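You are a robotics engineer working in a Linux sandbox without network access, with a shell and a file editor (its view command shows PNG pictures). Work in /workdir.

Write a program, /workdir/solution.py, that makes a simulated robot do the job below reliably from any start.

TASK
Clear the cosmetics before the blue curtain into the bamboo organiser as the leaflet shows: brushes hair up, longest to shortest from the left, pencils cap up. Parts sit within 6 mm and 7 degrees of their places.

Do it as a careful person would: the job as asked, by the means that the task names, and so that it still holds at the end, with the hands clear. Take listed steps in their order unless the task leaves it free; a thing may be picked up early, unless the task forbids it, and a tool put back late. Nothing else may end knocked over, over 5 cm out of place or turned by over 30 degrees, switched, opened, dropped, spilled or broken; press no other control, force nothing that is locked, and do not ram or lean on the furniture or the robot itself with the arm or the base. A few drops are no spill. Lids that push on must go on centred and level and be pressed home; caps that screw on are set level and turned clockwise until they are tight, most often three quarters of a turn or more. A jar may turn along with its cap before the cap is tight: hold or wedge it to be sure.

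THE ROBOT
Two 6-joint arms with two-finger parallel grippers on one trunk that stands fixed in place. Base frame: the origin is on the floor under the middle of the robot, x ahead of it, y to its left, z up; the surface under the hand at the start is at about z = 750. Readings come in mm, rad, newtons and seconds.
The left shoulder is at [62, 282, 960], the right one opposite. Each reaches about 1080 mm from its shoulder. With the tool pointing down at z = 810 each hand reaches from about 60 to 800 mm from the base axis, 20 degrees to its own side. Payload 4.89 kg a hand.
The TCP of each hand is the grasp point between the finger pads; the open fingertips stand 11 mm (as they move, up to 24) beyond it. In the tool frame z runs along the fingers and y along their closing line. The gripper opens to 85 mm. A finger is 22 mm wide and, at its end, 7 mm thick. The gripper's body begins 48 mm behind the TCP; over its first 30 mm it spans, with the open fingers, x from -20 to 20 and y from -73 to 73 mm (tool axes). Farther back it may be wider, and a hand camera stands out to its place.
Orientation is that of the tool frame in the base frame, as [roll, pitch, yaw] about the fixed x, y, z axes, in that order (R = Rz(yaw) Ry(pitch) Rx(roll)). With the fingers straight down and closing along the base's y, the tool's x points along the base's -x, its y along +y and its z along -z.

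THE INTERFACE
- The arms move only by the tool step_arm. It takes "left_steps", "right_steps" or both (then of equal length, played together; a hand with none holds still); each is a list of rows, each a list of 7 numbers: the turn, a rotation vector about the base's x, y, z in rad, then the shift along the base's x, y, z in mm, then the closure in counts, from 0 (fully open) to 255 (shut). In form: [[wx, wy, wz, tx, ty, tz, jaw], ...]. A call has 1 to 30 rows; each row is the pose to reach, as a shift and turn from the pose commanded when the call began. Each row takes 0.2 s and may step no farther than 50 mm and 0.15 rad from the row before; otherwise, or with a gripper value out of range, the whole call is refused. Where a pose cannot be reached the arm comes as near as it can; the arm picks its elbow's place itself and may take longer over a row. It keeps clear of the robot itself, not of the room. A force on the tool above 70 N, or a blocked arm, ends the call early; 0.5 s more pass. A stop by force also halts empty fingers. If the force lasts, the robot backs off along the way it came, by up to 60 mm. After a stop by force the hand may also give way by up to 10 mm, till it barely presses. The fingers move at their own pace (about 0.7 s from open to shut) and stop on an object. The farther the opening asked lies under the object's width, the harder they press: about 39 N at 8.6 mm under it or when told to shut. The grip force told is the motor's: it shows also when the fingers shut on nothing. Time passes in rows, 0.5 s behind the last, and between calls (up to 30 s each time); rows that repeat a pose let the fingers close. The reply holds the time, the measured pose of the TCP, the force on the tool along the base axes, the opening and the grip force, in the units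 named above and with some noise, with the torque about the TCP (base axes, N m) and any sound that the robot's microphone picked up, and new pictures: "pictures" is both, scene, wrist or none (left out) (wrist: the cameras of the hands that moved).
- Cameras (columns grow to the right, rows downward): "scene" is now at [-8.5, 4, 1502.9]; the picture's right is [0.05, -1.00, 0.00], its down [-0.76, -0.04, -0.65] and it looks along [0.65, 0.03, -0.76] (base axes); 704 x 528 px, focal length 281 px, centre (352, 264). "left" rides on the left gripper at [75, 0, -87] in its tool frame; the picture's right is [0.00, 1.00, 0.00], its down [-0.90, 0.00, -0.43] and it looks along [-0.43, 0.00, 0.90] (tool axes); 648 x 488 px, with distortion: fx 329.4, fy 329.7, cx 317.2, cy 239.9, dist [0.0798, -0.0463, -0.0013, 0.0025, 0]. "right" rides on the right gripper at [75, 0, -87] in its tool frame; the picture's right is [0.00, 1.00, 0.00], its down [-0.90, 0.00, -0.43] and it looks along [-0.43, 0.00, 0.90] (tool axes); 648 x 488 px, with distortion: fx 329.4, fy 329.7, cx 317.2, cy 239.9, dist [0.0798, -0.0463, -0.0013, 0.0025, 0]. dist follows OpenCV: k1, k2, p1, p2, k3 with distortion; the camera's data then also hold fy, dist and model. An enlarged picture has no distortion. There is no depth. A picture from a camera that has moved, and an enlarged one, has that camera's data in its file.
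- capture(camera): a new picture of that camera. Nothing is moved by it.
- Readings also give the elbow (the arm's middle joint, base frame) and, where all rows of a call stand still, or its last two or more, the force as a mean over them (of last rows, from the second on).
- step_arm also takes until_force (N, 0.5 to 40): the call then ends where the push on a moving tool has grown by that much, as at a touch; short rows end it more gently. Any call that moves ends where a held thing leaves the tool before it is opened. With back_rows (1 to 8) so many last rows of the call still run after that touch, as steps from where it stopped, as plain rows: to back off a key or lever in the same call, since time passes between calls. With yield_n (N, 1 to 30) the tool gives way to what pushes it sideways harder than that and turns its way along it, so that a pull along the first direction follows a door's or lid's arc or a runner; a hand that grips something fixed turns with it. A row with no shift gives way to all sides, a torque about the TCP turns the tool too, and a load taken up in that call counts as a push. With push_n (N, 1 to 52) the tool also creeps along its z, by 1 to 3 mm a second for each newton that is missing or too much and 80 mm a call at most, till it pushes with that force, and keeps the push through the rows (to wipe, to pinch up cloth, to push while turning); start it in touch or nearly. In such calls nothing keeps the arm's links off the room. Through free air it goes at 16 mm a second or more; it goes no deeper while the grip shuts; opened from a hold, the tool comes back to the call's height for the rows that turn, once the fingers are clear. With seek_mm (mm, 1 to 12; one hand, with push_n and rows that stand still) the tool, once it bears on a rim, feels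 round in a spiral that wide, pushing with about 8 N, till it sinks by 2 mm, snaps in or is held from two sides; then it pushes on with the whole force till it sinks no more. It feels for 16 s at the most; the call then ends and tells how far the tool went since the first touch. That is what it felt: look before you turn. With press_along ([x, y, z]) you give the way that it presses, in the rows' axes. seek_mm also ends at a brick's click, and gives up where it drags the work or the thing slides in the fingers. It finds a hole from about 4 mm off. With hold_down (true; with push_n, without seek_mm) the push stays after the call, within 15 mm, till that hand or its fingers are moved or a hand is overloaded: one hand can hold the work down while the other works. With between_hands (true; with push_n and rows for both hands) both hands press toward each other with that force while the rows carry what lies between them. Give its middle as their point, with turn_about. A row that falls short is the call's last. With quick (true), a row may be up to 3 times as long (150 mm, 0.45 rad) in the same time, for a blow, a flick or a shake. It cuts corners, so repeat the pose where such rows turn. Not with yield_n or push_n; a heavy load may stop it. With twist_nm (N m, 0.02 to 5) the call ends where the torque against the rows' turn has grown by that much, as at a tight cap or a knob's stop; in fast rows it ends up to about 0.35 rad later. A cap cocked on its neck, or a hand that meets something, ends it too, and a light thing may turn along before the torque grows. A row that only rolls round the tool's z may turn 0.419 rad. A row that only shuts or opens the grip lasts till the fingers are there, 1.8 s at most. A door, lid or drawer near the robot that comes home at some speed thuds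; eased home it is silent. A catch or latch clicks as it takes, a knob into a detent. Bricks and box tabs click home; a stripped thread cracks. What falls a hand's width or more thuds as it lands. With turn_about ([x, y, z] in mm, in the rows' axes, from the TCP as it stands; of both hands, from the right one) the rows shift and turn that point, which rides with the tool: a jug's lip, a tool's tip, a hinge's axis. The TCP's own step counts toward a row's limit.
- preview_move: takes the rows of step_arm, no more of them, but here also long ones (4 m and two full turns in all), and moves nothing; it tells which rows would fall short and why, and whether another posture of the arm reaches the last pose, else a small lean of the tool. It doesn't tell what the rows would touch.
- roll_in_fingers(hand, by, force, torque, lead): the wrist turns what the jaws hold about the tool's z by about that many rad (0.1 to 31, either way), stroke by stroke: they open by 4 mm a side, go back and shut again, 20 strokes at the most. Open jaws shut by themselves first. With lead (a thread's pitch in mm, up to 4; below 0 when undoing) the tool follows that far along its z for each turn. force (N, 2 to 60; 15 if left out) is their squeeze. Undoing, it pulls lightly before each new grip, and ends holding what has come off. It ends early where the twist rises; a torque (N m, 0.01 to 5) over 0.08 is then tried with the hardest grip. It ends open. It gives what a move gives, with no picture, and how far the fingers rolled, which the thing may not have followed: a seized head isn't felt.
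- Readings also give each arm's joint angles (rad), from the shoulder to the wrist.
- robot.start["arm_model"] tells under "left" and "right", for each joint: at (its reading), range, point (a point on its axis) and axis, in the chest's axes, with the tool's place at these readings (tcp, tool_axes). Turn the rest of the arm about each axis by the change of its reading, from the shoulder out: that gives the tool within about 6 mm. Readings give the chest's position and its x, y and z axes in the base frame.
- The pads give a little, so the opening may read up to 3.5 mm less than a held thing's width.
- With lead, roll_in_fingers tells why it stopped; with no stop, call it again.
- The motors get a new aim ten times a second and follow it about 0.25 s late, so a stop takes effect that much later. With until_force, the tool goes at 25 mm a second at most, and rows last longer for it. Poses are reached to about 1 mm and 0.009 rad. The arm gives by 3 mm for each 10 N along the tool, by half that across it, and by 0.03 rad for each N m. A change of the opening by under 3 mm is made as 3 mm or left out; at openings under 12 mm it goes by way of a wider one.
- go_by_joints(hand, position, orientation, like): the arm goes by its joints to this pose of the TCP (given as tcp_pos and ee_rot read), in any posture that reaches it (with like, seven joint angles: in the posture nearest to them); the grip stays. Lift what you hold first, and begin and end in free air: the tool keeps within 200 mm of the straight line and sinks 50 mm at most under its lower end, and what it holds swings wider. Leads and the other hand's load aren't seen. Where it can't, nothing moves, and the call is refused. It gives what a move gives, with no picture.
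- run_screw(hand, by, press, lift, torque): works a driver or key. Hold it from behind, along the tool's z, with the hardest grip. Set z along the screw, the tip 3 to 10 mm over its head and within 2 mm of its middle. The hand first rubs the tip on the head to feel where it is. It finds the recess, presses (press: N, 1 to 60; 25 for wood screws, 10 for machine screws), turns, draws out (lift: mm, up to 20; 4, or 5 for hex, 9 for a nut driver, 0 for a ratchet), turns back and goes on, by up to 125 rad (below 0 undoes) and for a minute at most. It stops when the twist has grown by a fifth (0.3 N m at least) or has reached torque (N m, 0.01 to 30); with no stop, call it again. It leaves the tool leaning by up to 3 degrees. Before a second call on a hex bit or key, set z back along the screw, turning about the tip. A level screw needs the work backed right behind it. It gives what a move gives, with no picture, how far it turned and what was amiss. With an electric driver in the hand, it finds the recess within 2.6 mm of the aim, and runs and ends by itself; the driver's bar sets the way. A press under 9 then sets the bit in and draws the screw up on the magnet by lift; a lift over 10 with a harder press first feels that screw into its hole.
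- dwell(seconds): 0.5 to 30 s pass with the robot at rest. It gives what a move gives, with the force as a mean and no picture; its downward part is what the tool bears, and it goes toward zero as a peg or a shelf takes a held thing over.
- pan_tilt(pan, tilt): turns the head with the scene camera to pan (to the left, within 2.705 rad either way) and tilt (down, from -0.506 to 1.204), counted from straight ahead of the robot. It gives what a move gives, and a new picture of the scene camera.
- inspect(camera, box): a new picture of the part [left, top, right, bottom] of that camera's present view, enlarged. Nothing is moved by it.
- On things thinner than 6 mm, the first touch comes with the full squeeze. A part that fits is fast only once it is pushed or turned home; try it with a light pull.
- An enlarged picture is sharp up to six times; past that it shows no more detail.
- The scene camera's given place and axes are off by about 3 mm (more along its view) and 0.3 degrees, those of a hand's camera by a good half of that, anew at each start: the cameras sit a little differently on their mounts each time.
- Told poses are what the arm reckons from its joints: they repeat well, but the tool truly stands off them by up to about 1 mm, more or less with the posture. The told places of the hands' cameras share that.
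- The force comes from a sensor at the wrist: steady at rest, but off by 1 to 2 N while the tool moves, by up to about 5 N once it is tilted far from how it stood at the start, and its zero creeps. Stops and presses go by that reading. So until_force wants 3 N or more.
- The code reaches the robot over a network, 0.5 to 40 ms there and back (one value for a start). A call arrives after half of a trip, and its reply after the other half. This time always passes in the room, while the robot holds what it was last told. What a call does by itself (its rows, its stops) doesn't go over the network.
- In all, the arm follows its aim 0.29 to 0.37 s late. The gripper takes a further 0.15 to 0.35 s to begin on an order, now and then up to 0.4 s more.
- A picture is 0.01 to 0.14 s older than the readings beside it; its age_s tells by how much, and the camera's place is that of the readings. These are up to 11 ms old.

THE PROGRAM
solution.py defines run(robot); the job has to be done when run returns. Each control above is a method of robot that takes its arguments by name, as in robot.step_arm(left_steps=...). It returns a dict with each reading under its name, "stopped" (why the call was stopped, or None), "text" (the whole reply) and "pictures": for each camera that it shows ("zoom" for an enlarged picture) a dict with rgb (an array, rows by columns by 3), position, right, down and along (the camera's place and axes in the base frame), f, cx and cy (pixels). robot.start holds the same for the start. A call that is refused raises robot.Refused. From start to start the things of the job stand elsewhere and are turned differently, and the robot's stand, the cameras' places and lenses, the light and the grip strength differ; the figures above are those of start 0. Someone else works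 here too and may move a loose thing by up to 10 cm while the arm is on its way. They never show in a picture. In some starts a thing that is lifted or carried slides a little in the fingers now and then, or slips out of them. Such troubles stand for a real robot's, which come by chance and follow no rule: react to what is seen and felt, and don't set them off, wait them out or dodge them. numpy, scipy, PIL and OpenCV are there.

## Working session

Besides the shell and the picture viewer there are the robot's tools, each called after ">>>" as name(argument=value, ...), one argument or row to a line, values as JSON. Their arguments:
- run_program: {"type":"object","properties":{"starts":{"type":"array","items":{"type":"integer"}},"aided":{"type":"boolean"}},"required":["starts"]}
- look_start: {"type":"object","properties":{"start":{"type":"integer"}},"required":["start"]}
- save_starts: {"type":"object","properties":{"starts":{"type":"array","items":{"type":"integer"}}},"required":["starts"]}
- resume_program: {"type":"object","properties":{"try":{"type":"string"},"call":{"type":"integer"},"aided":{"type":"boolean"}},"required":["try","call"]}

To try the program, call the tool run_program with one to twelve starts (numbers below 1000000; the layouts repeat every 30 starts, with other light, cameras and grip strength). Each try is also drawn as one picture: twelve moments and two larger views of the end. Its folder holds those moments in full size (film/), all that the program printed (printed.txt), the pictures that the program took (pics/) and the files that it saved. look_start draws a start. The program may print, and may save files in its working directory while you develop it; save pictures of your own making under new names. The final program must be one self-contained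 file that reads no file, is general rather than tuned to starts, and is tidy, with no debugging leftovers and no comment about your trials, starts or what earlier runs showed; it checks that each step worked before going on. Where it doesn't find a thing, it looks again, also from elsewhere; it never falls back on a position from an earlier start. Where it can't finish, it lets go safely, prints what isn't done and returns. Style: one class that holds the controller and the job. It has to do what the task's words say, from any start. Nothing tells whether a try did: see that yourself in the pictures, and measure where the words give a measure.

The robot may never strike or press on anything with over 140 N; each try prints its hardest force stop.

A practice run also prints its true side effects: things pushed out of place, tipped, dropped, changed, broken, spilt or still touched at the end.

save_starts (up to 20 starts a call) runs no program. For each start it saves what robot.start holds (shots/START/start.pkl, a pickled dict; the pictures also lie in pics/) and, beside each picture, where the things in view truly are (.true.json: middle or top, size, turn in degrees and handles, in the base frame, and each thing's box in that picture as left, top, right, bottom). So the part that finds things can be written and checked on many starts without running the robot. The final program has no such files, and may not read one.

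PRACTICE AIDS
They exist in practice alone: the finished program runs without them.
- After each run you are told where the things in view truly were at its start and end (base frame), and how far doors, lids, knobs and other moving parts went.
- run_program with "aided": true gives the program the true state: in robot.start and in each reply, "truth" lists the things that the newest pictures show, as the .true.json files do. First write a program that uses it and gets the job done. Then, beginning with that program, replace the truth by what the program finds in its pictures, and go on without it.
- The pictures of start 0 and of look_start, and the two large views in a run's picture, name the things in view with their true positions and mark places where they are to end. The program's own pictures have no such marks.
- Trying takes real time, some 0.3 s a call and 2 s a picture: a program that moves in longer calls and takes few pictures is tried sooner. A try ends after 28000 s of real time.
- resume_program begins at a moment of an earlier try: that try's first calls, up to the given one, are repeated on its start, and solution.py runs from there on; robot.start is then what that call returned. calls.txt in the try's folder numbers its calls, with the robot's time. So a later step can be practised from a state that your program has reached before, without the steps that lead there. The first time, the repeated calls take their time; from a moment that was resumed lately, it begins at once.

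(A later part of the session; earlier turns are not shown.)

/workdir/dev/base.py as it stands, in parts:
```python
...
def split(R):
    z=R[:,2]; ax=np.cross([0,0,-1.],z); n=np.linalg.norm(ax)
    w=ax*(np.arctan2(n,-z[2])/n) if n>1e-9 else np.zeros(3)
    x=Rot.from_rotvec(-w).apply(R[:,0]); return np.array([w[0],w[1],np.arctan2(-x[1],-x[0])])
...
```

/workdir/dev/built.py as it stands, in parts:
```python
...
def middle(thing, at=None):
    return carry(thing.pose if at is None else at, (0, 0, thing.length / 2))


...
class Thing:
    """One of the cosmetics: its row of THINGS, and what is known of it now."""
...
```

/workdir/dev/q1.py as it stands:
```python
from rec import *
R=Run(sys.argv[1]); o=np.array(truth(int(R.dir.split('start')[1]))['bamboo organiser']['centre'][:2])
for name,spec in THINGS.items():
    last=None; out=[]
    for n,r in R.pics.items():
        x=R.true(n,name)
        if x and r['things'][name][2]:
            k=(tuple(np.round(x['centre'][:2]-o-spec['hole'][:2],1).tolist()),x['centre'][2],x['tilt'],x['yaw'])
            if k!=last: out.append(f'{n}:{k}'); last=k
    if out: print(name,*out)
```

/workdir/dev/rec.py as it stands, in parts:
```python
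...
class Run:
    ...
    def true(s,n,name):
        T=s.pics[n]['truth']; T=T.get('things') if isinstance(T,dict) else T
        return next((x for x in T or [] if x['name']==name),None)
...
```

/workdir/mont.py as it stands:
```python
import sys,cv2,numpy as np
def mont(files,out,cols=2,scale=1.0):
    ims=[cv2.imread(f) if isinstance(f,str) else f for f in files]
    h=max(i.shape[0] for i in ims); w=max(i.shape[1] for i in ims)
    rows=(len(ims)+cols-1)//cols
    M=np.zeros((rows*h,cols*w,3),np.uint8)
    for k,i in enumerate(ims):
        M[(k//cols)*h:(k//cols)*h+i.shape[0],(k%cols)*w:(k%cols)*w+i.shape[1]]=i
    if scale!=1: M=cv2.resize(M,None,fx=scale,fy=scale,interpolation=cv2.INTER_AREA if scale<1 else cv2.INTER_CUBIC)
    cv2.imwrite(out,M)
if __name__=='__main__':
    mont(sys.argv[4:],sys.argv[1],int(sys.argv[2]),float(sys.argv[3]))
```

```bash
cd /workdir/runs && for r in 018_start0 018_start5; do echo == $r; grep -n -A28 "PLAN face cream jar" $r/log.txt | cut -c1-210 | head -60; done
```

```text
== 018_start0
463: 475  865.0 PLAN face cream jar -> ('face cream jar', 'left', 'room 8.0 gap 85', array([695.3, -70.2, 790. , -49.7,  -0. ,   0. ]), None) 0.1s
464- 479  875.3    fit_resting face cream jar (8, False) d [ 0.1 -0.6  0. ] score 0.77 share 0.90 true-est [ 0.6  0.9 -4. ] tilt 0 yaw -71.0
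465- 480  875.3    fit_resting face cream jar (1.5, False) d [ 0.4 -0.4  0. ] score 0.68 share 0.90 true-est [ 0.2  1.2 -4. ] tilt 0 yaw -71.0
466- 480  875.3    fit_resting face cream jar (7, False) d [ 0.4 -0.4  0. ] score 0.68 share 0.90 true-est [ 0.2  1.2 -4. ] tilt 0 yaw -71.0
467- 483  880.9    feel (4.5, 4.0) False left to go [0.2 0.4 0.1] F [-1.1 -0.3 -0.2]
468- 484  882.7 GRASP face cream jar True w 72.4 85.3
469- 487  889.9    fit_held face cream jar () d [-0.6  0.7  1.2] score 0.63 share 0.83 true-est [-0.1 -0.1 -5. ] tilt 1 yaw -10.0
470- 487  889.9    organiser [ 0.7  0.1 -0.1] yaw -1.4 sup 1.00 [561.5 364.7  -0.3]
471- 489  893.2    feel (1.0, 4.0) False left to go [-0.6  0.3  0.2] F [-0.8  0.4 -2.3]
472- 490  894.2    feel (4.0, 7.0) False left to go [ 0.7  0.3 -0.1] F [-1.1  0.2 -2.1]
473- 491  895.3    stop stopped in row 3 (left hand): the force on the tool changed by as much [] [-0.9  0.2 -2. ] 72.4
474- 491  895.3    feel (0.8, 3.0) True left to go [0.5 0.3 8. ] F [-0.9  0.2 -2. ]
475- 493  896.4    fit_held face cream jar () d [-0.5 -0.2 -0.5] score 0.63 share 0.84 true-est [ 0.   0.2 -4.6] tilt 1 yaw -10.0
476- 493  896.4    organiser [-0.2 -0.2 -0.2] yaw -0.7 sup 1.00 [561.3 364.5  -0.5]
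477- 495  899.1    stop stopped in row 6 (left hand): the force on the tool changed by as much [] [-0.6  0.4 -2.1] 72.4
478- 495  899.1    feel (1.0, 4.0) True left to go [ 0.3 -0.   4.6] F [-0.6  0.4 -2.1]
479- 497  900.0    fit_held face cream jar () d [0.8 0.1 0.2] score 0.64 share 0.83 true-est [-0.2 -0.4 -4.9] tilt 1 yaw -11.0
480- 497  900.0    organiser [ 0.2  0.1 -0.1] yaw -0.7 sup 1.00 [561.5 364.6  -0.6]
481- 499  903.0    stop stopped in row 6 (left hand): the force on the tool changed by as much [] [-0.1  0.2 -2.1] 72.4
482- 499  903.0    feel (1.0, 4.0) True left to go [0.4 0.4 4.7] F [-0.1  0.2 -2.1]
483- 501  903.9    fit_held face cream jar () d [-0.4  0.4  0.1] score 0.64 share 0.83 true-est [ 1.   0.2 -5.4] tilt 0 yaw -11.0
484- 501  903.9    organiser [ 0.   0.1 -0.1] yaw 0.4 sup 1.00 [561.5 364.7  -0.7]
485- 503  906.4    stop stopped in row 3 (left hand): the force on the tool changed by as much [] [-0.3  0.3 -1.7] 72.4
486- 503  906.4    feel (1.0, 4.0) True left to go [0.8 0.1 6.9] F [-0.3  0.3 -1.7]
487- 505  907.2    fit_held face cream jar () d [ 0.3 -0.2 -0.1] score 0.63 share 0.83 true-est [ 0.8  0.3 -4.9] tilt 0 yaw -11.0
488- 505  907.2    organiser [ 0.  -0.  -0.2] yaw 0.3 sup 1.00 [561.6 364.7  -0.9]
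489- 507  910.1    stop stopped in row 5 (left hand): the force on the tool changed by as much [] [-0.6  0.2 -2.2] 72.4
490- 507  910.1    feel (1.0, 4.0) True left to go [-0.3  0.1  6.4] F [-0.6  0.2 -2.2]
491- 508  911.0 INSERT face cream jar False w 72.4 85.3
--
506: 529  944.3 PLAN face cream jar -> ('face cream jar', 'left', 'room 7.5 gap 85', array([695.5, -71.8, 790. , -49.7,  -0. ,   0. ]), None) 0.1s
507- 533  954.2    fit_resting face cream jar (8, False) d [0.4 0.  0. ] score 0.77 share 0.89 true-est [ 0.1 -0.2 -4. ] tilt 0 yaw -71.0
508- 534  954.2    fit_resting face cream jar (1.5, False) d [ 0.1 -0.5  0. ] score 0.67 share 0.89 true-est [ 0.   0.4 -4. ] tilt 0 yaw -71.0
509- 534  954.2    fit_resting face cream jar (7, False) d [ 0.1 -0.5  0. ] score 0.67 share 0.89 true-est [ 0.   0.4 -4. ] tilt 0 yaw -71.0
510- 537  959.8    feel (4.5, 4.0) False left to go [-0.2 -0.1  0. ] F [-1.1  0.3 -0.3]
511- 538  961.8 GRASP face cream jar True w 72.4 85.3
512- 541  969.0    fit_held face cream jar () d [0.1 0.8 1.2] score 0.65 share 0.83 true-est [ 0.4 -0.8 -5. ] tilt 0 yaw -1.0
513- 541  969.0    organiser [-0.1  0.3  0.1] yaw 0.7 sup 0.98 [561.5 365.   -0.8]
514- 543  972.3    feel (1.0, 4.0) False left to go [ 0.  -0.3  0.3] F [-0.9  0.2 -1.8]
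515- 544  973.3    feel (4.0, 7.0) False left to go [ 0.3 -0.3 -0.1] F [-0.6  0.6 -0.6]
516- 545  974.5    stop stopped in row 3 (left hand): the force on the tool changed by as much [] [-0.9  0.4 -2.1] 72.4
517- 545  974.5    feel (0.8, 3.0) True left to go [ 0.3 -0.4  8.2] F [-0.9  0.4 -2.1]
518- 547  975.5    fit_held face cream jar () d [-0.7  0.5  0.8] score 0.65 share 0.82 true-est [ 0.7 -0.4 -5.4] tilt 0 yaw -1.0
519- 547  975.5    organiser [ 0.1 -0.  -0.1] yaw -0.3 sup 1.00 [561.6 364.9  -0.9]
520- 549  978.1    stop stopped in row 5 (left hand): the force on the tool changed by as much [] [-1.1  0.3 -2.1] 72.4
521- 549  978.1    feel (1.0, 4.0) True left to go [0.1 0.6 6.6] F [-1.1  0.3 -2.1]
522- 551  979.0    fit_held face cream jar () d [ 0.1 -0.1 -0.6] score 0.64 share 0.82 true-est [ 1.1 -0.4 -5.6] tilt 0 yaw -1.0
523- 551  979.0    organiser [-0.1  0.  -0.1] yaw 0.6 sup 0.98 [561.4 364.9  -1. ]
524- 553  983.1    stop stopped in row 9 (left hand): the force on the tool changed by as much [] [-0.9 -0.3 -1.6] 72.4
525- 553  983.1    feel (1.0, 4.0) True left to go [ 0.6 -0.4  1.1] F [-0.9 -0.3 -1.6]
526- 555  984.1    fit_held face cream jar () d [-0.4 -0.6  0.4] score 0.64 share 0.83 true-est [ 0.5  0.9 -5.8] tilt 0 yaw -1.0
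527- 555  984.1    organiser [0.1 0.  0. ] yaw -0.8 sup 1.00 [561.6 365.   -1. ]
528- 557  986.6    stop stopped in row 4 (left hand): the force on the tool changed by as much [] [-0.4  0.1 -2.1] 72.4
529- 557  986.6    feel (1.0, 4.0) True left to go [0.5 0.6 7.4] F [-0.4  0.1 -2.1]
530- 559  987.4    fit_held face cream jar () d [ 0.4  0.4 -0.5] score 0.63 share 0.83 true-est [ 0.3  0.5 -5.4] tilt 0 yaw -1.0
531- 559  987.4    organiser [-0.2  0.1 -0.1] yaw 0.3 sup 0.98 [561.4 365.   -1. ]
532- 561  990.3    stop stopped in row 5 (left hand): the force on the tool changed by as much [] [-0.6  0.3 -2.4] 72.4
533- 561  990.3    feel (1.0, 4.0) True left to go [0.1 0.  6.6] F [-0.6  0.3 -2.4]
534- 562  991.1 INSERT face cream jar False w 72.4 85.3
--
== 018_start5
484: 554  912.3 PLAN face cream jar -> ('face cream jar', 'left', 'room 7.2 gap 85', array([ 796.6, -118.9,  790. ,  -49.7,   14.2,    0. ]), None) 0.1s
485- 558  923.0    fit_resting face cream jar (8, False) d [ 0.  -1.1  0. ] score 0.76 share 0.90 true-est [-0.6 -1.1 -4. ] tilt 0 yaw -71.0
486- 559  923.0    fit_resting face cream jar (1.5, False) d [ 0.5 -0.2  0. ] score 0.66 share 0.89 true-est [-1.2 -0.9 -4. ] tilt 0 yaw -71.0
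487- 559  923.0    fit_resting face cream jar (7, False) d [ 0.5 -0.2  0. ] score 0.66 share 0.89 true-est [-1.2 -0.9 -4. ] tilt 0 yaw -71.0
488- 562  928.8    feel (4.5, 4.0) False left to go [-0.1 -0.3  0.8] F [-1.5  0.4 -0.7]
489- 563  930.8 GRASP face cream jar True w 72.3 85.1
490- 566  938.4    fit_held face cream jar () d [0.6 0.7 0.3] score 0.63 share 0.82 true-est [ 0.  -0.5 -4.9] tilt 1 yaw -10.0
491- 566  938.4    organiser [ 0.3  0.2 -0.2] yaw -0.2 sup 0.98 [662.4 316.   -0.5]
492- 568  941.9    feel (1.0, 4.0) False left to go [0.5 0.3 0.8] F [-1.3  1.  -1.8]
493- 569  943.0    feel (4.0, 7.0) False left to go [-0.7 -0.8 -0.1] F [-0.8  0.6 -1.6]
494- 570  944.1    stop stopped in row 3 (left hand): the force on the tool changed by as much [] [-0.7  0.9  0.1] 72.3
495- 570  944.1    feel (0.8, 3.0) True left to go [-0.6 -0.5  7.8] F [-0.7  0.9  0.1]
496- 571  945.4    RELEASE face cream jar foot [-0.5 -0.4  2.8] lean [-0.2 -0.1]
497- 571  945.4 INSERT face cream jar True w 81.9 85.1
498- 573  947.1    fit_resting face cream jar (2.5, False) d [ 0.8 -0.8 -0. ] score 0.64 share 1.00 true-est [-2.2 -2.2 -3. ] tilt 0 yaw -10.0
499- 573  947.1    fit_leaning face cream jar () d [ 0.8 -0.8 -0. ] score 0.64 share 1.00 true-est [-2.2 -2.2 -3. ] tilt 0 yaw -10.0
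500- 573  947.1 WITHDRAW face cream jar None w 81.9 85.1
501- 573  947.1 PLAN cleansing balm jar -> ('cleansing balm jar', 'left', 'room 8.0 gap 85', array([ 799.4, -193.7,  786. ,  -29.8,   14.2,   -0. ]), None) 0.0s
502- 576  953.8    fit_resting cleansing balm jar (8, False) d [-0.3 -0.2  0. ] score 0.62 share 1.00 true-est [-1.2  0.  -7.5] tilt 0 yaw -90.0
503- 577  953.8    fit_resting cleansing balm jar (1.5, False) d [0.3 0.1 0. ] score 0.55 share 1.00 true-est [-1.4 -0.2 -7.5] tilt 0 yaw -90.0
504- 577  953.8    fit_resting cleansing balm jar (7, False) d [0.3 0.1 0. ] score 0.55 share 1.00 true-est [-1.4 -0.2 -7.5] tilt 0 yaw -90.0
505- 580  959.7    feel (4.5, 4.0) False left to go [-0.1  0.3  0.2] F [-0.8  0.8  0.2]
506- 581  961.6 GRASP cleansing balm jar True w 73.6 85.1
507- 584  968.9    fit_held cleansing balm jar () d [0.6 0.3 3.8] score 0.49 share 0.85 true-est [  0.3  -0.9 -11.2] tilt 0 yaw -20.0
508- 584  968.9    organiser [-0.2  0.   0.2] yaw -0.7 sup 0.92 [662.2 316.1  -0.4]
509- 586  972.9    feel (1.0, 4.0) False left to go [-0.3 -0.2  0.3] F [-1.   0.6 -0.8]
510- 587  974.1    stop stopped in row 2 (left hand): the force on the tool changed by as much [] [-0.8  1.1  0.5] 73.6
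511- 587  974.1    feel (4.0, 7.0) True left to go [ 0.2 -0.2  2.4] F [-0.8  1.1  0.5]
512- 589  975.2    fit_held cleansing balm jar () d [-0.2  0.2 -0.3] score 0.52 share 0.85 true-est [ -0.1  -1.7 -10.5] tilt 0 yaw -21.0
```

```bash
cd /workdir && cat dev/lib.py && cat > dev/h1.py <<'EOF'
from rec import *
import collections
OFF={}
rows=collections.defaultdict(list)
for d in sorted(glob.glob('/workdir/runs/018_*')):
    R=Run(d); lastn=-9
    for r in R.rec:
        if r['kind']=='fit_held':
            n=r['pic']; x=R.true(n,r['name']); t=Thing(r['name'])
            first=n-lastn>6; lastn=n
            if not x or not first: continue
            prior=r['args'][0]@r['held']
            tool=r['args'][0]
            ways=np.array([np.cross(tool[:3,1],prior[:3,2]),tool[:3,1],prior[:3,2]])
            rows[t.name].append((d.split('start')[1],n,ways@(x['centre']-middle(t,prior)),ways@(middle(t,r['out'][0])-middle(t,prior)),r['out'][1],x['tilt']))
np.set_printoptions(suppress=True,precision=1,linewidth=170)
for k,v in rows.items():
    a=np.array([r[2] for r in v]); b=np.array([r[3] for r in v]); med=np.median(a,0)
    print(k,len(v),'true-prior med',med,'sd',a.std(0),'| fit med',np.median(b,0),'sd',b.std(0),'score %.2f..%.2f'%(min(r[4] for r in v),max(r[4] for r in v)))
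    for r in v:
        if np.abs(r[2]-med).max()>2 or abs(r[3][2])>4.5: print('      ',r[0],r[1],'true',r[2]-med*[0,0,1],'fit',r[3],'%.2f'%r[4],r[5])
EOF
python3 dev/h1.py
```

```text
import glob, json, os, sys
import numpy as np, cv2
sys.path+=['/workdir','/workdir/dev']
_src=''.join(open(f).read() for f in sorted(glob.glob('/workdir/src/*.py')))
open('/workdir/dev/built.py','w').write(_src)
from built import *
from pv import load, truth, OFF, gam
from mont import mont
np.set_printoptions(suppress=True,linewidth=170,precision=2)
def true_things(s):
    T=truth(s); out={}
    for n in THINGS:
        t=Thing(n)
        if n not in T: continue
        c=T[n]['centre']; t.pose=resting_pose(t,c[0],c[1],np.radians(T[n]['yaw']+OFF.get(n,90))); out[n]=t
    return out,np.array(T['bamboo organiser']['centre'][:2]+[0.])
def draw(im,view,t,at=None,col=(0,255,255),k=1):
    at=t.pose if at is None else at
    P,V=outline(t,carry(np.linalg.inv(at),view.eye))
    for u,v in project(view,carry(at,P)):
        if abs(u)<5000 and abs(v)<5000: cv2.circle(im,(int((u+.5)*k),int((v+.5)*k)),0,col,-1)
CAM=np.eye(4); CAM[:3,:3]=np.column_stack([[0,1,0],unit(np.array([-.9,0,-.43])),unit(np.array([-.43,0,.9]))]); CAM[:3,3]=(75,0,-87)
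def tool_of(p):
    M=np.eye(4); M[:3,:3]=np.column_stack([p['right'],p['down'],p['along']]); M[:3,3]=p['position']; return M@np.linalg.inv(CAM)
def shots(run):
    """[(camera, plain or None, [zooms])] in order"""
    out=[]
    for f in sorted(glob.glob(run+'/pics/*.png'))[3:]:
        k=f.split('_')[-1][:-4]
        if k=='zoom' and json.load(open(f[:-3]+'json'))['position'][2]>1400:
            if out[-1][0]!='scene': out.append(('scene',None,[]))
        if k=='zoom': out[-1][2].append(f)
        else: out.append((k,f,[]))
    return out
def hview(f,mount=np.zeros(6),gap=85):
    p=load(f); v=remounted(make_view(p),mount)
    if p['position'][2]<1400: hide_hand(v,tool_of(p),gap)
    return v
powder brush 39 true-prior med [ 0.4  0.  -2.7] sd [0.8 0.5 2.8] | fit med [0.  0.3 1. ] sd [0.  0.5 2.9] score 0.62..0.73
       0 76 true [0.4 0.4 1.9] fit [-0.  -0.1  6. ] 0.70 0
       0 83 true [-0.   0.2 -4.6] fit [ 0.  -0.  -0.1] 0.70 1
       13 73 true [1.1 0.8 4.4] fit [-0.   0.6  1. ] 0.63 0
       16 81 true [0.1 0.8 2.8] fit [ 0.   1.  -0.7] 0.63 0
       19 91 true [-0.  -0.6  1. ] fit [ 0.  -1.3  4.9] 0.68 0
       22 80 true [ 0.7 -0.4  3. ] fit [0.  1.1 6.4] 0.66 1
       27 76 true [1.  0.4 3.2] fit [-0.   0.8 -0.3] 0.68 0
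       28 88 true [-0.1 -0.5  1.5] fit [0.  0.2 5.5] 0.67 0
       28 95 true [-0.1 -0.3 -3.7] fit [0.  0.5 1. ] 0.67 1
       28 157 true [ 0.2  0.1 -3.9] fit [ 0.  -0.1  0.1] 0.68 0
       28 188 true [-0.3  0.2  1.3] fit [-0.   0.5  5.3] 0.66 0
       28 195 true [ 0.1 -0.1 -3.9] fit [ 0.  -0.1  0.2] 0.67 1
       28 214 true [-0.2 -0.3 -4.2] fit [-0.  -0.   0.1] 0.67 1
       28 238 true [-0.2  0.1  2.7] fit [0.  0.6 7.1] 0.68 0
       28 286 true [ 0.6 -0.2  2.1] fit [-0.   0.4  3.7] 0.65 0
       28 300 true [ 0.4  0.1 -4.1] fit [ 0.   0.4 -0.1] 0.68 1
       28 307 true [ 0.4  0.1 -3.7] fit [0.  0.3 0.6] 0.67 1
       28 336 true [0.1 0.3 3. ] fit [0.  0.3 3.1] 0.66 0
       28 357 true [-0.2 -0.8 -3.7] fit [-0.  -0.1  0.1] 0.66 1
       28 386 true [0.  0.5 2.4] fit [-0.   0.3  6.3] 0.68 0
       28 393 true [ 0.3  0.2 -3.9] fit [-0.   0.5 -7.2] 0.63 0
       3 72 true [0.5 0.7 2.5] fit [-0.   0.4  2.9] 0.67 0
       5 87 true [ 0.6 -0.4  3.2] fit [0.  1.5 3.8] 0.71 0
       9 77 true [4.9 0.1 5.9] fit [-0.   0.6  7.6] 0.65 4
       9 122 true [ 0.7 -0.2  2.6] fit [-0.   0.1  3.6] 0.62 0
eyeliner brush 18 true-prior med [ 0.3  0.4 -1.1] sd [1.9 0.5 1. ] | fit med [ 0.   0.3 -0.8] sd [0.  0.7 6.1] score 0.69..0.80
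       1 118 true [1.1 0.6 1.6] fit [0.  0.3 8.9] 0.77 0
       1 169 true [-4.1  0.8 -0. ] fit [  0.   0. -15.] 0.69 4
       27 97 true [ 0.6  1.3 -0.9] fit [0.  1.1 4.9] 0.74 1
       27 144 true [-4.6  0.2 -0.9] fit [ 0.  -0.7 -4.9] 0.77 5
       28 414 true [ 0.1 -0.1  0.8] fit [ 0.   0.2 14.9] 0.75 0
       28 481 true [-4.8  0.5  2.9] fit [ 0.   0.5 -6.1] 0.73 5
       5 108 true [ 0.2 -0.1 -0.2] fit [-0.   1.4  5.8] 0.78 0
eyebrow brush 13 true-prior med [0.4 0.2 0.1] sd [0.5 0.5 0.8] | fit med [-0.   0.2  1.4] sd [0.  0.4 1.6] score 0.71..0.77
blush brush 23 true-prior med [-0.1  0.1 -2.2] sd [0.3 0.4 1.2] | fit med [-0.   0.3  1.7] sd [0.  0.5 1.5] score 0.65..0.71
       13 252 true [-0.2  0.3  3.1] fit [0.  0.1 6.2] 0.66 0
       13 379 true [0.3 0.7 2.6] fit [-0.   0.6  1.6] 0.66 1
       9 329 true [-0.   0.4  2.5] fit [-0.  -0.1  3.3] 0.67 0
lip brush 12 true-prior med [0.3 0.4 0.5] sd [0.4 0.3 0.7] | fit med [-0.   0.6 -0.1] sd [0.  0.6 0.9] score 0.67..0.72
lip balm 12 true-prior med [ 0.4  0.1 -3.2] sd [0.4 0.5 0.9] | fit med [-0.   0.5 -0.7] sd [0.  1.1 4.3] score 0.60..0.75
       13 484 true [0.5 0.8 2.1] fit [ 0.   2.3 -0.2] 0.63 1
       25 293 true [ 0.  -0.4 -0.2] fit [ -0.   -0.4 -16.1] 0.60 2
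eyeliner pen 12 true-prior med [ 0.2  0.  -3.2] sd [0.3 0.5 0.4] | fit med [-0.   0.7 -1.1] sd [0.  0.8 0.6] score 0.72..0.77
lip liner 12 true-prior med [ 0.5  0.1 -2.1] sd [0.5 0.3 0.9] | fit med [ 0.  -0.  -0.2] sd [0.  0.5 3.4] score 0.59..0.73
       27 494 true [ 0.8 -0.8 -0.1] fit [-0.  -0.8 -4.8] 0.70 0
       28 823 true [ 1.2 -0.2  0.8] fit [  0.    0.6 -11.1] 0.67 0
toner bottle 7 true-prior med [ 1.7 -0.1 -8.7] sd [0.5 0.5 0.7] | fit med [2.1 0.3 0.8] sd [0.7 0.6 1.1] score 0.52..0.58
face cream jar 93 true-prior med [-0.6  0.1 -3.9] sd [0.7 0.4 2.1] | fit med [-0.5  0.2  1.3] sd [0.7 0.5 0.6] score 0.41..0.67
       1 2301 true [ -2.6  -0.1 -19.7] fit [-0.6  1.4  0.1] 0.41 3
       19 606 true [-2.7  0.1 -0.1] fit [-2.1 -1.   2.3] 0.60 0
       19 670 true [-2.6 -0.1  0.6] fit [-2.6 -0.8  2.4] 0.60 0
cleansing balm jar 200 true-prior med [-1.7  0.2 -7.3] sd [0.9 0.4 0.6] | fit med [-1.1  0.5  3.4] sd [0.8 0.4 0.8] score 0.38..0.61
       13 1927 true [ 0.3 -0.1 -0.3] fit [-0.7  0.4  3.5] 0.56 0
       13 2077 true [ 0.4 -0.2 -1.3] fit [0.3 0.2 2.8] 0.58 0
       13 2225 true [ 0.3  0.5 -0.1] fit [0.3 0.5 3. ] 0.46 0
       16 1813 true [ 0.7  0.7 -0.8] fit [0.1 1.  3.2] 0.48 0
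       19 1050 true [-4.3 -0.6  2.3] fit [-2.6 -1.6  2.5] 0.41 4
       25 1708 true [-1.9  0.5  0.6] fit [-2.4 -0.6  5.5] 0.49 0
       27 1416 true [-6.5  0.5  0.4] fit [-4.   0.2  3.2] 0.38 0
       3 867 true [-1.7  0.5 -0. ] fit [-1.1 -0.   4.7] 0.46 0
       3 1327 true [-2.5  0.4  0.7] fit [-1.8  0.2  4.6] 0.44 0
       3 1868 true [-2.7  0.6  0.9] fit [-1.8 -0.6  4.8] 0.47 0
face powder jar 15 true-prior med [-0.4  0.1 -3.8] sd [1.  0.3 0.5] | fit med [-0.2  0.1  0.4] sd [1.2 0.5 4.1] score 0.42..0.56
       16 1109 true [-1.  -0.  -0.5] fit [ -3.2   1.  -10.5] 0.56 1
       22 1213 true [0.3 0.1 0.3] fit [ -1.9   0.9 -10.9] 0.54 0
foundation bottle 14 true-prior med [-0.1 -0.  -4.8] sd [0.6 0.4 0.5] | fit med [ 1.2 -0.  -1.3] sd [0.4 0.6 0.5] score 0.55..0.65
eyebrow pencil 11 true-prior med [ 0.1  0.4 -2.6] sd [0.5 0.3 0.7] | fit med [-0.   0.7 -1.5] sd [0.  0.7 0.8] score 0.60..0.71
eyeshadow brush 3 true-prior med [ 0.4  0.4 -0.5] sd [0.3 0.6 3.7] | fit med [-0.   0.2  0.1] sd [0.  0.7 6.3] score 0.65..0.66
       19 309 true [ 0.4 -0.8  0. ] fit [-0.  -1.   6.9] 0.65 0
       19 316 true [-0.2  0.4 -6.9] fit [ 0.   0.2 -8.5] 0.66 1
lotion pump bottle 1 true-prior med [  1.7   0.5 -11.6] sd [0. 0. 0.] | fit med [1.  0.6 1.3] sd [0. 0. 0.] score 0.70..0.70
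```

```bash
cd /workdir && for s in 0 1 3 5 9 13 16 19 22 25 27 28; do echo "== $s"; python3 dev/q1.py /workdir/runs/018_start$s | grep -E "^(powder brush|eyeliner brush|lip brush|eyeshadow)" | cut -c1-230; grep -E "RELEASE (powder brush|eyeliner brush|lip brush)" runs/018_start$s/log.txt | cut -c14-; done
```

```text
== 0
powder brush 103:((3.0, 0.0), 847.0, 0, -180.0)
eyeliner brush 124:((-2.0, -3.0), 842.0, 2, -150.0) 634:((-4.0, -1.0), 842.0, 2, -150.0) 906:((-4.0, -1.0), 842.0, 2, -149.0) 1036:((-4.0, -1.0), 842.0, 3, -149.0)
lip brush 255:((-3.0, 1.0), 831.0, 2, -160.0) 522:((-3.0, 1.0), 831.0, 3, -160.0) 1502:((-3.0, 2.0), 831.0, 3, -160.0)
eyeshadow brush 522:((-2.0, -1.0), 821.0, 2, -179.0)
  RELEASE powder brush foot [ 4.8  0.2 -0.5] lean [-0.1 -0. ]
  RELEASE eyeliner brush foot [ 0.6 -0.5  0.4] lean [-0.4  0.3]
  RELEASE lip brush foot [-0.2 -0.3 -0.4] lean [-0.1  0.3]
== 1
powder brush 105:((6.0, -2.0), 847.0, 4, -180.0) 207:((6.0, -2.0), 847.0, 4, 180.0) 471:((6.0, -2.0), 847.0, 5, 180.0) 827:((6.0, -2.0), 847.0, 5, -180.0) 843:((6.0, -2.0), 847.0, 5, 180.0) 1013:((6.0, -3.0), 847.0, 5, 180.0) 1063
eyeliner brush 228:((4.0, -2.0), 842.0, 4, -150.0) 1234:((4.0, -2.0), 842.0, 4, -149.0) 1642:((4.0, -2.0), 842.0, 5, -149.0) 1927:((3.0, -2.0), 842.0, 5, -149.0) 2082:((3.0, -2.0), 842.0, 5, -148.0) 2399:((3.0, -2.0), 842.0, 6, -1
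lip brush 333:((3.0, -1.0), 831.0, 3, -180.0) 667:((3.0, -2.0), 831.0, 3, -180.0) 673:((3.0, -1.0), 831.0, 3, -180.0) 742:((3.0, -1.0), 831.0, 3, 180.0) 750:((3.0, -2.0), 831.0, 3, 180.0) 827:((3.0, -1.0), 831.0, 3, -180.0) 1238:(
eyeshadow brush 1160:((1.0, 0.0), 821.0, 0, 180.0) 1234:((1.0, 0.0), 821.0, 0, -180.0) 1965:((1.0, 1.0), 821.0, 0, -179.0) 2195:((1.0, 0.0), 821.0, 0, -179.0) 2239:((1.0, 1.0), 821.0, 0, -179.0) 2243:((1.0, 0.0), 821.0, 0, -179.0)
  RELEASE powder brush foot [ 0.3 -0.2  3.1] lean [-0.2 -0. ]
  RELEASE eyeliner brush foot [ 0.4 -0.1  0.9] lean [-0.1  0. ]
  RELEASE lip brush foot [-0.1 -0.3 -0.8] lean [-0.   0.1]
== 3
powder brush 94:((-4.0, 3.0), 847.0, 3, -178.0) 240:((-4.0, 3.0), 847.0, 3, -179.0) 1202:((-4.0, 3.0), 847.0, 3, -180.0) 1346:((-5.0, 3.0), 847.0, 3, -180.0) 1832:((-5.0, 3.0), 847.0, 4, -180.0)
eyeliner brush 115:((-4.0, 2.0), 842.0, 4, 180.0) 233:((-4.0, 2.0), 842.0, 4, -180.0) 899:((-4.0, 2.0), 842.0, 5, -180.0) 1084:((-5.0, 2.0), 842.0, 5, -180.0) 1346:((-5.0, 2.0), 842.0, 6, -180.0)
lip brush 276:((-3.0, -1.0), 831.0, 4, 180.0) 293:((-3.0, -1.0), 831.0, 4, -180.0) 525:((-3.0, -1.0), 831.0, 5, -180.0) 1249:((-3.0, -1.0), 831.0, 6, -180.0) 1268:((-4.0, -1.0), 831.0, 6, -180.0) 2128:((-4.0, -1.0), 831.0, 6, 180.
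eyeshadow brush 615:((2.0, 1.0), 821.0, 0, -162.0)
  RELEASE powder brush foot [-2.3 -0.   0.1] lean [-0.   0.4]
  RELEASE eyeliner brush foot [ 0.4 -0.3  1.5] lean [-0.1  0.2]
  RELEASE lip brush foot [ 0.1  0.1 -0.5] lean [-0.  -0.1]
== 5
powder brush 95:((-6.0, -1.0), 847.0, 4, -180.0) 114:((-6.0, -1.0), 847.0, 4, 180.0) 692:((-6.0, -1.0), 847.0, 4, -180.0)
eyeliner brush 122:((4.0, 1.0), 842.0, 3, -150.0)
lip brush 246:((3.0, 1.0), 831.0, 2, 179.0) 847:((3.0, 1.0), 831.0, 2, 180.0)
eyeshadow brush 430:((-2.0, 1.0), 821.0, 3, 179.0)
  RELEASE powder brush foot [ 0.1 -0.3  2.9] lean [-0.4 -0. ]
  RELEASE eyeliner brush foot [1.1 1.7 1.4] lean [ 0.1 -0.3]
  RELEASE lip brush foot [-0.2  0.3 -0.1] lean [-0.3 -0.2]
== 9
powder brush 144:((-4.0, -2.0), 847.0, 2, -180.0) 253:((-4.0, -2.0), 847.0, 2, 180.0) 730:((-4.0, -3.0), 847.0, 2, 180.0) 813:((-5.0, -3.0), 847.0, 2, 180.0) 961:((-5.0, -3.0), 847.0, 3, 180.0) 988:((2.0, 19.0), 847.0, 6, 173.0) 1
eyeliner brush 165:((4.0, -2.0), 842.0, 4, -150.0) 988:((4.0, 27.0), 842.0, 5, -155.0) 1352:((4.0, 27.0), 842.0, 6, -155.0)
lip brush 371:((2.0, 1.0), 831.0, 1, 180.0) 406:((2.0, 2.0), 831.0, 2, 180.0) 813:((3.0, 2.0), 831.0, 2, 180.0) 988:((-16.0, 26.0), 831.0, 5, 172.0) 1182:((-16.0, 26.0), 831.0, 5, 173.0) 1348:((-16.0, 26.0), 831.0, 6, 173.0)
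eyeshadow brush 624:((-3.0, 0.0), 820.0, 5, 180.0) 988:((-18.0, 28.0), 820.0, 5, 173.0)
  RELEASE powder brush foot [-2.  -0.1  3. ] lean [-0.3 -0.1]
  RELEASE eyeliner brush foot [ 0.1 -0.3  1.5] lean [-0.2  0.1]
  RELEASE lip brush foot [ 0.4 -0.5 -0.5] lean [-0.1  0.1]
== 13
powder brush 81:((-5.0, -2.0), 847.0, 3, -180.0) 774:((-5.0, -2.0), 847.0, 4, -180.0) 821:((-5.0, -2.0), 847.0, 4, 180.0) 825:((-6.0, -2.0), 847.0, 4, -180.0) 859:((-5.0, -2.0), 847.0, 4, 180.0) 931:((-6.0, -2.0), 847.0, 4, 180.0)
eyeliner brush 102:((4.0, 0.0), 842.0, 4, -140.0) 178:((4.0, 0.0), 842.0, 4, -139.0) 230:((5.0, 0.0), 842.0, 4, -139.0) 821:((5.0, 1.0), 842.0, 4, -139.0) 825:((5.0, 2.0), 842.0, 4, -139.0) 902:((5.0, 2.0), 842.0, 5, -139.0) 1017:
lip brush 422:((-2.0, 2.0), 831.0, 3, -180.0) 821:((-2.0, 2.0), 831.0, 3, 180.0) 825:((-2.0, 2.0), 831.0, 3, -180.0) 859:((-2.0, 2.0), 831.0, 3, 180.0) 1013:((-2.0, 3.0), 831.0, 3, 180.0)
eyeshadow brush 703:((-2.0, 1.0), 821.0, 2, 179.0) 2234:((-2.0, 1.0), 821.0, 2, 180.0)
  RELEASE powder brush foot [-0.2 -0.9 -0.2] lean [0.  0.2]
  RELEASE eyeliner brush foot [-0.2 -0.6  1.6] lean [-0.2  0.2]
  RELEASE lip brush foot [ 0.6 -0.4  0.2] lean [-0.4  0.2]
== 16
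powder brush 89:((-5.0, -2.0), 847.0, 4, -180.0) 821:((-5.0, -2.0), 847.0, 5, -180.0) 949:((-6.0, -2.0), 847.0, 5, -180.0) 1343:((-6.0, -2.0), 847.0, 6, -180.0) 1639:((-6.0, -3.0), 847.0, 6, -180.0) 1722:((-6.0, -3.0), 847.0, 7, -
eyeliner brush 110:((5.0, 2.0), 842.0, 4, -130.0) 949:((5.0, 2.0), 842.0, 4, -131.0) 1434:((5.0, 2.0), 842.0, 5, -131.0) 1582:((5.0, 3.0), 842.0, 5, -131.0) 1674:((6.0, 3.0), 842.0, 5, -131.0) 1678:((6.0, 3.0), 842.0, 5, -132.0)
lip brush 235:((-2.0, -1.0), 831.0, 3, -161.0) 269:((-2.0, 0.0), 831.0, 3, -161.0)
eyeshadow brush 557:((0.0, -1.0), 821.0, 2, -169.0)
  RELEASE powder brush foot [ 0.1 -0.  -1.3] lean [ 0. -0.]
  RELEASE eyeliner brush foot [-0.8 -0.4  0.7] lean [0.2 0. ]
  RELEASE lip brush foot [-0.3 -0.3 -1. ] lean [-0.1  0.1]
== 19
powder brush 105:((-6.0, 2.0), 847.0, 5, 180.0) 210:((-6.0, 3.0), 847.0, 5, 180.0) 236:((-6.0, 3.0), 847.0, 5, -180.0) 316:((-6.0, 3.0), 847.0, 6, -180.0) 675:((-7.0, 3.0), 847.0, 6, -180.0) 829:((-7.0, 3.0), 847.0, 7, -180.0) 924
eyeliner brush 126:((-4.0, 1.0), 842.0, 4, -170.0) 159:((-4.0, 2.0), 842.0, 4, -170.0) 733:((-5.0, 2.0), 842.0, 4, -170.0) 980:((-5.0, 2.0), 842.0, 5, -170.0)
lip brush 283:((2.0, 2.0), 831.0, 2, -170.0) 1075:((2.0, 2.0), 831.0, 3, -170.0)
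eyeshadow brush 324:((-3.0, -1.0), 820.0, 4, -180.0) 1007:((-3.0, -1.0), 820.0, 5, -180.0)
  RELEASE powder brush foot [ 2.9 -0.4 -0.1] lean [-0.2  0.3]
  RELEASE eyeliner brush foot [-0.5 -1.   1.6] lean [0.1 0.2]
  RELEASE lip brush foot [-0.3  0.  -1.6] lean [-0.1 -0. ]
== 22
powder brush 94:((-7.0, -2.0), 847.0, 7, -179.0) 130:((-7.0, -2.0), 847.0, 7, -180.0) 164:((-7.0, -2.0), 846.0, 7, -180.0) 243:((-7.0, -2.0), 846.0, 8, -180.0) 279:((-8.0, -2.0), 846.0, 8, -180.0) 621:((-8.0, -3.0), 846.0, 8, -180
eyeliner brush 130:((-1.0, -5.0), 842.0, 4, -140.0) 596:((-1.0, -5.0), 842.0, 4, -139.0) 1120:((-1.0, -5.0), 842.0, 5, -139.0) 1132:((-2.0, -5.0), 842.0, 5, -139.0) 1470:((-2.0, -5.0), 842.0, 5, -138.0)
lip brush 279:((-3.0, 1.0), 831.0, 3, 180.0) 924:((-3.0, 1.0), 831.0, 4, 180.0) 1457:((-4.0, 1.0), 831.0, 4, 180.0)
eyeshadow brush 644:((-2.0, -1.0), 820.0, 4, -171.0) 1258:((-2.0, -1.0), 820.0, 4, -172.0) 1757:((-2.0, -1.0), 820.0, 5, -172.0)
  RELEASE powder brush foot [2.1 0.  2.6] lean [ 0.  -0.1]
  RELEASE eyeliner brush foot [-0.3 -0.4  1.6] lean [-0.3  0.1]
  RELEASE lip brush foot [-0.5  0.2 -0.6] lean [ 0.4 -0.1]
== 25
powder brush 96:((4.0, 1.0), 847.0, 2, -161.0) 1251:((4.0, 0.0), 847.0, 2, -161.0) 1885:((5.0, 0.0), 847.0, 2, -161.0) 2008:((5.0, 0.0), 847.0, 2, -160.0) 2151:((5.0, 0.0), 847.0, 3, -160.0)
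eyeliner brush 117:((-3.0, -3.0), 842.0, 3, -150.0) 1726:((-3.0, -3.0), 842.0, 4, -150.0) 2008:((-3.0, -3.0), 842.0, 4, -149.0)
lip brush 232:((-4.0, 1.0), 831.0, 4, -180.0) 249:((-4.0, 2.0), 831.0, 5, -180.0) 1230:((-4.0, 2.0), 831.0, 6, -180.0)
eyeshadow brush 401:((1.0, -1.0), 821.0, 0, -170.0)
  RELEASE powder brush foot [4.5 2.  2.5] lean [-0.3 -0.2]
  RELEASE eyeliner brush foot [1.  0.1 1.3] lean [-0.4 -0.2]
  RELEASE lip brush foot [ 0.6 -1.4 -0.6] lean [-0.1  0.4]
== 27
powder brush 84:((5.0, -2.0), 847.0, 4, -164.0) 881:((5.0, -3.0), 847.0, 4, -164.0) 1326:((6.0, -3.0), 847.0, 4, -164.0) 1372:((6.0, -3.0), 847.0, 5, -164.0) 2231:((6.0, -3.0), 847.0, 6, -164.0) 2240:((6.0, -3.0), 847.0, 6, -165.0
eyeliner brush 195:((4.0, -2.0), 842.0, 3, -130.0) 1046:((4.0, -2.0), 842.0, 4, -130.0) 1156:((4.0, -2.0), 842.0, 4, -131.0) 1730:((5.0, -2.0), 842.0, 4, -131.0) 1899:((5.0, -2.0), 842.0, 4, -132.0) 1924:((5.0, -2.0), 842.0, 5, -1
lip brush 356:((-2.0, -2.0), 831.0, 2, 180.0) 1947:((-2.0, -2.0), 831.0, 3, 180.0)
eyeshadow brush 391:((-2.0, -1.0), 820.0, 3, -160.0) 481:((-2.0, -1.0), 820.0, 4, -160.0)
  RELEASE powder brush foot [ 0.4  0.7 -0.7] lean [-0.  -0.1]
  RELEASE eyeliner brush foot [-0.5 -0.7  0.2] lean [0.  0.3]
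  RELEASE lip brush foot [-0.3  0.2 -0.1] lean [ 0.1 -0. ]
== 28
powder brush 401:((5.0, -2.0), 847.0, 2, -180.0) 499:((5.0, -2.0), 847.0, 3, -180.0) 537:((5.0, -2.0), 847.0, 3, 180.0) 1046:((5.0, -2.0), 847.0, 3, -180.0) 1311:((4.0, -2.0), 847.0, 3, -180.0) 1383:((4.0, -2.0), 847.0, 3, -179.0)
eyeliner brush 537:((-1.0, -4.0), 842.0, 2, -150.0) 796:((-1.0, -4.0), 842.0, 2, -149.0) 1197:((-2.0, -4.0), 842.0, 3, -149.0) 1680:((-3.0, -4.0), 842.0, 3, -149.0) 1804:((-3.0, -4.0), 842.0, 3, -148.0) 2239:((-4.0, -4.0), 842.0, 
lip brush 687:((-3.0, -2.0), 831.0, 2, 180.0) 1046:((-3.0, -1.0), 831.0, 2, 180.0) 1311:((-3.0, -1.0), 831.0, 2, -180.0) 2088:((-4.0, -1.0), 831.0, 2, -179.0)
eyeshadow brush 707:((-2.0, 1.0), 821.0, 3, -170.0) 1046:((-1.0, 2.0), 821.0, 3, -170.0) 1122:((-1.0, 2.0), 820.0, 3, -170.0) 1197:((-1.0, 2.0), 820.0, 4, -170.0) 1585:((-1.0, 2.0), 820.0, 4, -171.0) 2088:((-1.0, 3.0), 820.0, 4, -
  RELEASE powder brush foot [ 2.3 -0.1 -0.1] lean [ 0.  -0.1]
  RELEASE eyeliner brush foot [0.4 0.5 0.9] lean [-0.  -0.2]
  RELEASE lip brush foot [ 0.1  0.  -0.1] lean [-0.2 -0.1]
```

```bash
cd /workdir && grep -h "stop " runs/018_*/log.txt | sed -E 's/^ *[0-9]+ +[0-9.]+ +stop //; s/row [0-9]+/row N/' | cut -d'[' -f1,2 | cut -c1-130 | sed -E 's/\[[-0-9. ]+\].*//' | sort | uniq -c; grep -H "REACH" runs/018_*/log.txt | cut -c1-250 | head; grep -H -E "left the|slip|thud" runs/018_*/log.txt | cut -c1-220 | head -20
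cat > dev/h1.py <<'EOF'
from rec import *
import collections
rows=collections.defaultdict(list)
for d in sorted(glob.glob(sys.argv[1])):
    R=Run(d); fresh={}
    for r in R.rec:
        if r['kind']=='fit_resting' and r['args'][1]==1.5: fresh[r['name']]=True
        if r['kind']=='fit_held':
            n=r['pic']; x=R.true(n,r['name']); t=Thing(r['name'])
            if not fresh.pop(r['name'],0) or not x: continue
            prior=r['args'][0]@r['held']
            tool=r['args'][0]
            ways=np.array([np.cross(tool[:3,1],prior[:3,2]),tool[:3,1],prior[:3,2]])
            rows[t.name].append((d.split('start')[1],n,ways@(x['centre']-middle(t,prior)),ways@(middle(t,r['out'][0])-middle(t,prior)),r['out'][1],x['tilt']))
np.set_printoptions(suppress=True,precision=1,linewidth=170)
for k,v in rows.items():
    a=np.array([r[2] for r in v]); b=np.array([r[3] for r in v]); med=np.median(a,0)
    print(k,len(v),'true-prior med',med,'sd',a.std(0),'| fit med',np.median(b,0),'sd',b.std(0),'| true-fit sd',(a-b).std(0),'score %.2f..%.2f'%(min(r[4] for r in v),max(r[4] for r in v)))
    for r in v:
        if np.abs(r[2]-med).max()>2 or r[5]>1: print('      ',r[0],r[1],'true',r[2]-med*[0,0,1],'fit',r[3],'%.2f'%r[4],r[5])
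EOF
python3 dev/h1.py '/workdir/runs/018_*'
```

```text
      1 None ['heard: pop'] 
      1 None ['heard: snap'] 
    103 stopped in row N (left hand): the force on the tool changed by as muc [] 
   2279 stopped in row N (left hand): the force on the tool changed by as much [] 
      3 stopped in row N (left hand): the held thing left the tool; the comma [] 
      1 stopped in row N (left hand): the held thing left the tool; the comman [] 
      6 stopped in row N (right hand): the force on the tool changed by as mu [] 
     24 stopped in row N (right hand): the force on the tool changed by as muc [] 
runs/018_start1/log.txt:1671 2505.1    stop stopped in row 10 (left hand): the held thing left the tool; the comma [] [-1.4 -1.3  2.1] 22.8
runs/018_start19/log.txt: 403  695.1    stop stopped in row 19 (left hand): the held thing left the tool; the comma [] [-0.4  0.4  1.6] 0.0
runs/018_start9/log.txt: 981 1616.6    stop stopped in row 22 (left hand): the held thing left the tool; the comma [] [ 1.3  4.3 12.3] 3.0
runs/018_start9/log.txt: 982 1617.8    stop stopped in row 3 (left hand): the held thing left the tool; the comman [] [ 0.3  0.1 -0.2] 0.0
powder brush 19 true-prior med [ 0.4  0.2 -0.2] sd [1.1 0.4 1.2] | fit med [-0.   0.6  3.7] sd [0.  0.6 2.4] | true-fit sd [1.1 0.6 2.6] score 0.62..0.71
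       9 77 true [4.9 0.1 3.4] fit [-0.   0.6  7.6] 0.65 4
eyeliner brush 18 true-prior med [ 0.3  0.4 -1.1] sd [1.9 0.5 1. ] | fit med [ 0.   0.3 -0.8] sd [0.  0.7 6.1] | true-fit sd [1.9 0.7 6. ] score 0.69..0.80
       1 169 true [-4.1  0.8 -0. ] fit [  0.   0. -15.] 0.69 4
       27 144 true [-4.6  0.2 -0.9] fit [ 0.  -0.7 -4.9] 0.77 5
       28 481 true [-4.8  0.5  2.9] fit [ 0.   0.5 -6.1] 0.73 5
eyebrow brush 13 true-prior med [0.4 0.2 0.1] sd [0.5 0.5 0.8] | fit med [-0.   0.2  1.4] sd [0.  0.4 1.6] | true-fit sd [0.5 0.7 1.5] score 0.71..0.77
blush brush 23 true-prior med [-0.1  0.1 -2.2] sd [0.3 0.4 1.2] | fit med [-0.   0.3  1.7] sd [0.  0.5 1.5] | true-fit sd [0.3 0.6 1.1] score 0.65..0.71
       13 252 true [-0.2  0.3  3.1] fit [0.  0.1 6.2] 0.66 0
       13 379 true [0.3 0.7 2.6] fit [-0.   0.6  1.6] 0.66 1
       9 329 true [-0.   0.4  2.5] fit [-0.  -0.1  3.3] 0.67 0
lip brush 12 true-prior med [0.3 0.4 0.5] sd [0.4 0.3 0.7] | fit med [-0.   0.6 -0.1] sd [0.  0.6 0.9] | true-fit sd [0.4 0.6 0.5] score 0.67..0.72
lip balm 12 true-prior med [ 0.4  0.1 -3.2] sd [0.4 0.5 0.9] | fit med [-0.   0.5 -0.7] sd [0.  1.1 4.3] | true-fit sd [0.4 0.9 4.2] score 0.60..0.75
       13 484 true [0.5 0.8 2.1] fit [ 0.   2.3 -0.2] 0.63 1
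       25 293 true [ 0.  -0.4 -0.2] fit [ -0.   -0.4 -16.1] 0.60 2
eyeliner pen 12 true-prior med [ 0.2  0.  -3.2] sd [0.3 0.5 0.4] | fit med [-0.   0.7 -1.1] sd [0.  0.8 0.6] | true-fit sd [0.3 0.7 0.5] score 0.72..0.77
lip liner 12 true-prior med [ 0.5  0.1 -2.1] sd [0.5 0.3 0.9] | fit med [ 0.  -0.  -0.2] sd [0.  0.5 3.4] | true-fit sd [0.5 0.4 3.6] score 0.59..0.73
toner bottle 7 true-prior med [ 1.7 -0.1 -8.7] sd [0.5 0.5 0.7] | fit med [2.1 0.3 0.8] sd [0.7 0.6 1.1] | true-fit sd [0.9 0.6 1.2] score 0.52..0.58
face cream jar 93 true-prior med [-0.6  0.1 -3.9] sd [0.7 0.4 2.1] | fit med [-0.5  0.2  1.3] sd [0.7 0.5 0.6] | true-fit sd [0.5 0.5 1.9] score 0.41..0.67
       1 2301 true [ -2.6  -0.1 -19.7] fit [-0.6  1.4  0.1] 0.41 3
       13 719 true [-1.7 -0.5  0.6] fit [-1.9 -0.3  2.1] 0.59 2
       19 606 true [-2.7  0.1 -0.1] fit [-2.1 -1.   2.3] 0.60 0
       19 670 true [-2.6 -0.1  0.6] fit [-2.6 -0.8  2.4] 0.60 0
cleansing balm jar 200 true-prior med [-1.7  0.2 -7.3] sd [0.9 0.4 0.6] | fit med [-1.1  0.5  3.4] sd [0.8 0.4 0.8] | true-fit sd [0.6 0.5 0.7] score 0.38..0.61
       13 1207 true [-2.3  0.8  0.6] fit [-2.3  1.   3.8] 0.60 3
       13 1927 true [ 0.3 -0.1 -0.3] fit [-0.7  0.4  3.5] 0.56 0
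       13 2077 true [ 0.4 -0.2 -1.3] fit [0.3 0.2 2.8] 0.58 0
       13 2225 true [ 0.3  0.5 -0.1] fit [0.3 0.5 3. ] 0.46 0
       16 1813 true [ 0.7  0.7 -0.8] fit [0.1 1.  3.2] 0.48 0
       19 1050 true [-4.3 -0.6  2.3] fit [-2.6 -1.6  2.5] 0.41 4
       27 1416 true [-6.5  0.5  0.4] fit [-4.   0.2  3.2] 0.38 0
face powder jar 15 true-prior med [-0.4  0.1 -3.8] sd [1.  0.3 0.5] | fit med [-0.2  0.1  0.4] sd [1.2 0.5 4.1] | true-fit sd [1.  0.6 4. ] score 0.42..0.56
foundation bottle 14 true-prior med [-0.1 -0.  -4.8] sd [0.6 0.4 0.5] | fit med [ 1.2 -0.  -1.3] sd [0.4 0.6 0.5] | true-fit sd [0.5 0.7 0.7] score 0.55..0.65
eyebrow pencil 11 true-prior med [ 0.1  0.4 -2.6] sd [0.5 0.3 0.7] | fit med [-0.   0.7 -1.5] sd [0.  0.7 0.8] | true-fit sd [0.5 0.6 1. ] score 0.60..0.71
eyeshadow brush 2 true-prior med [ 0.4 -0.1  0.3] sd [0.  0.7 0.8] | fit med [-0.  -0.2  3.5] sd [0.  0.8 3.4] | true-fit sd [0.  0.2 4.2] score 0.65..0.66
lotion pump bottle 1 true-prior med [  1.7   0.5 -11.6] sd [0. 0. 0.] | fit med [1.  0.6 1.3] sd [0. 0. 0.] | true-fit sd [0. 0. 0.] score 0.70..0.70
```

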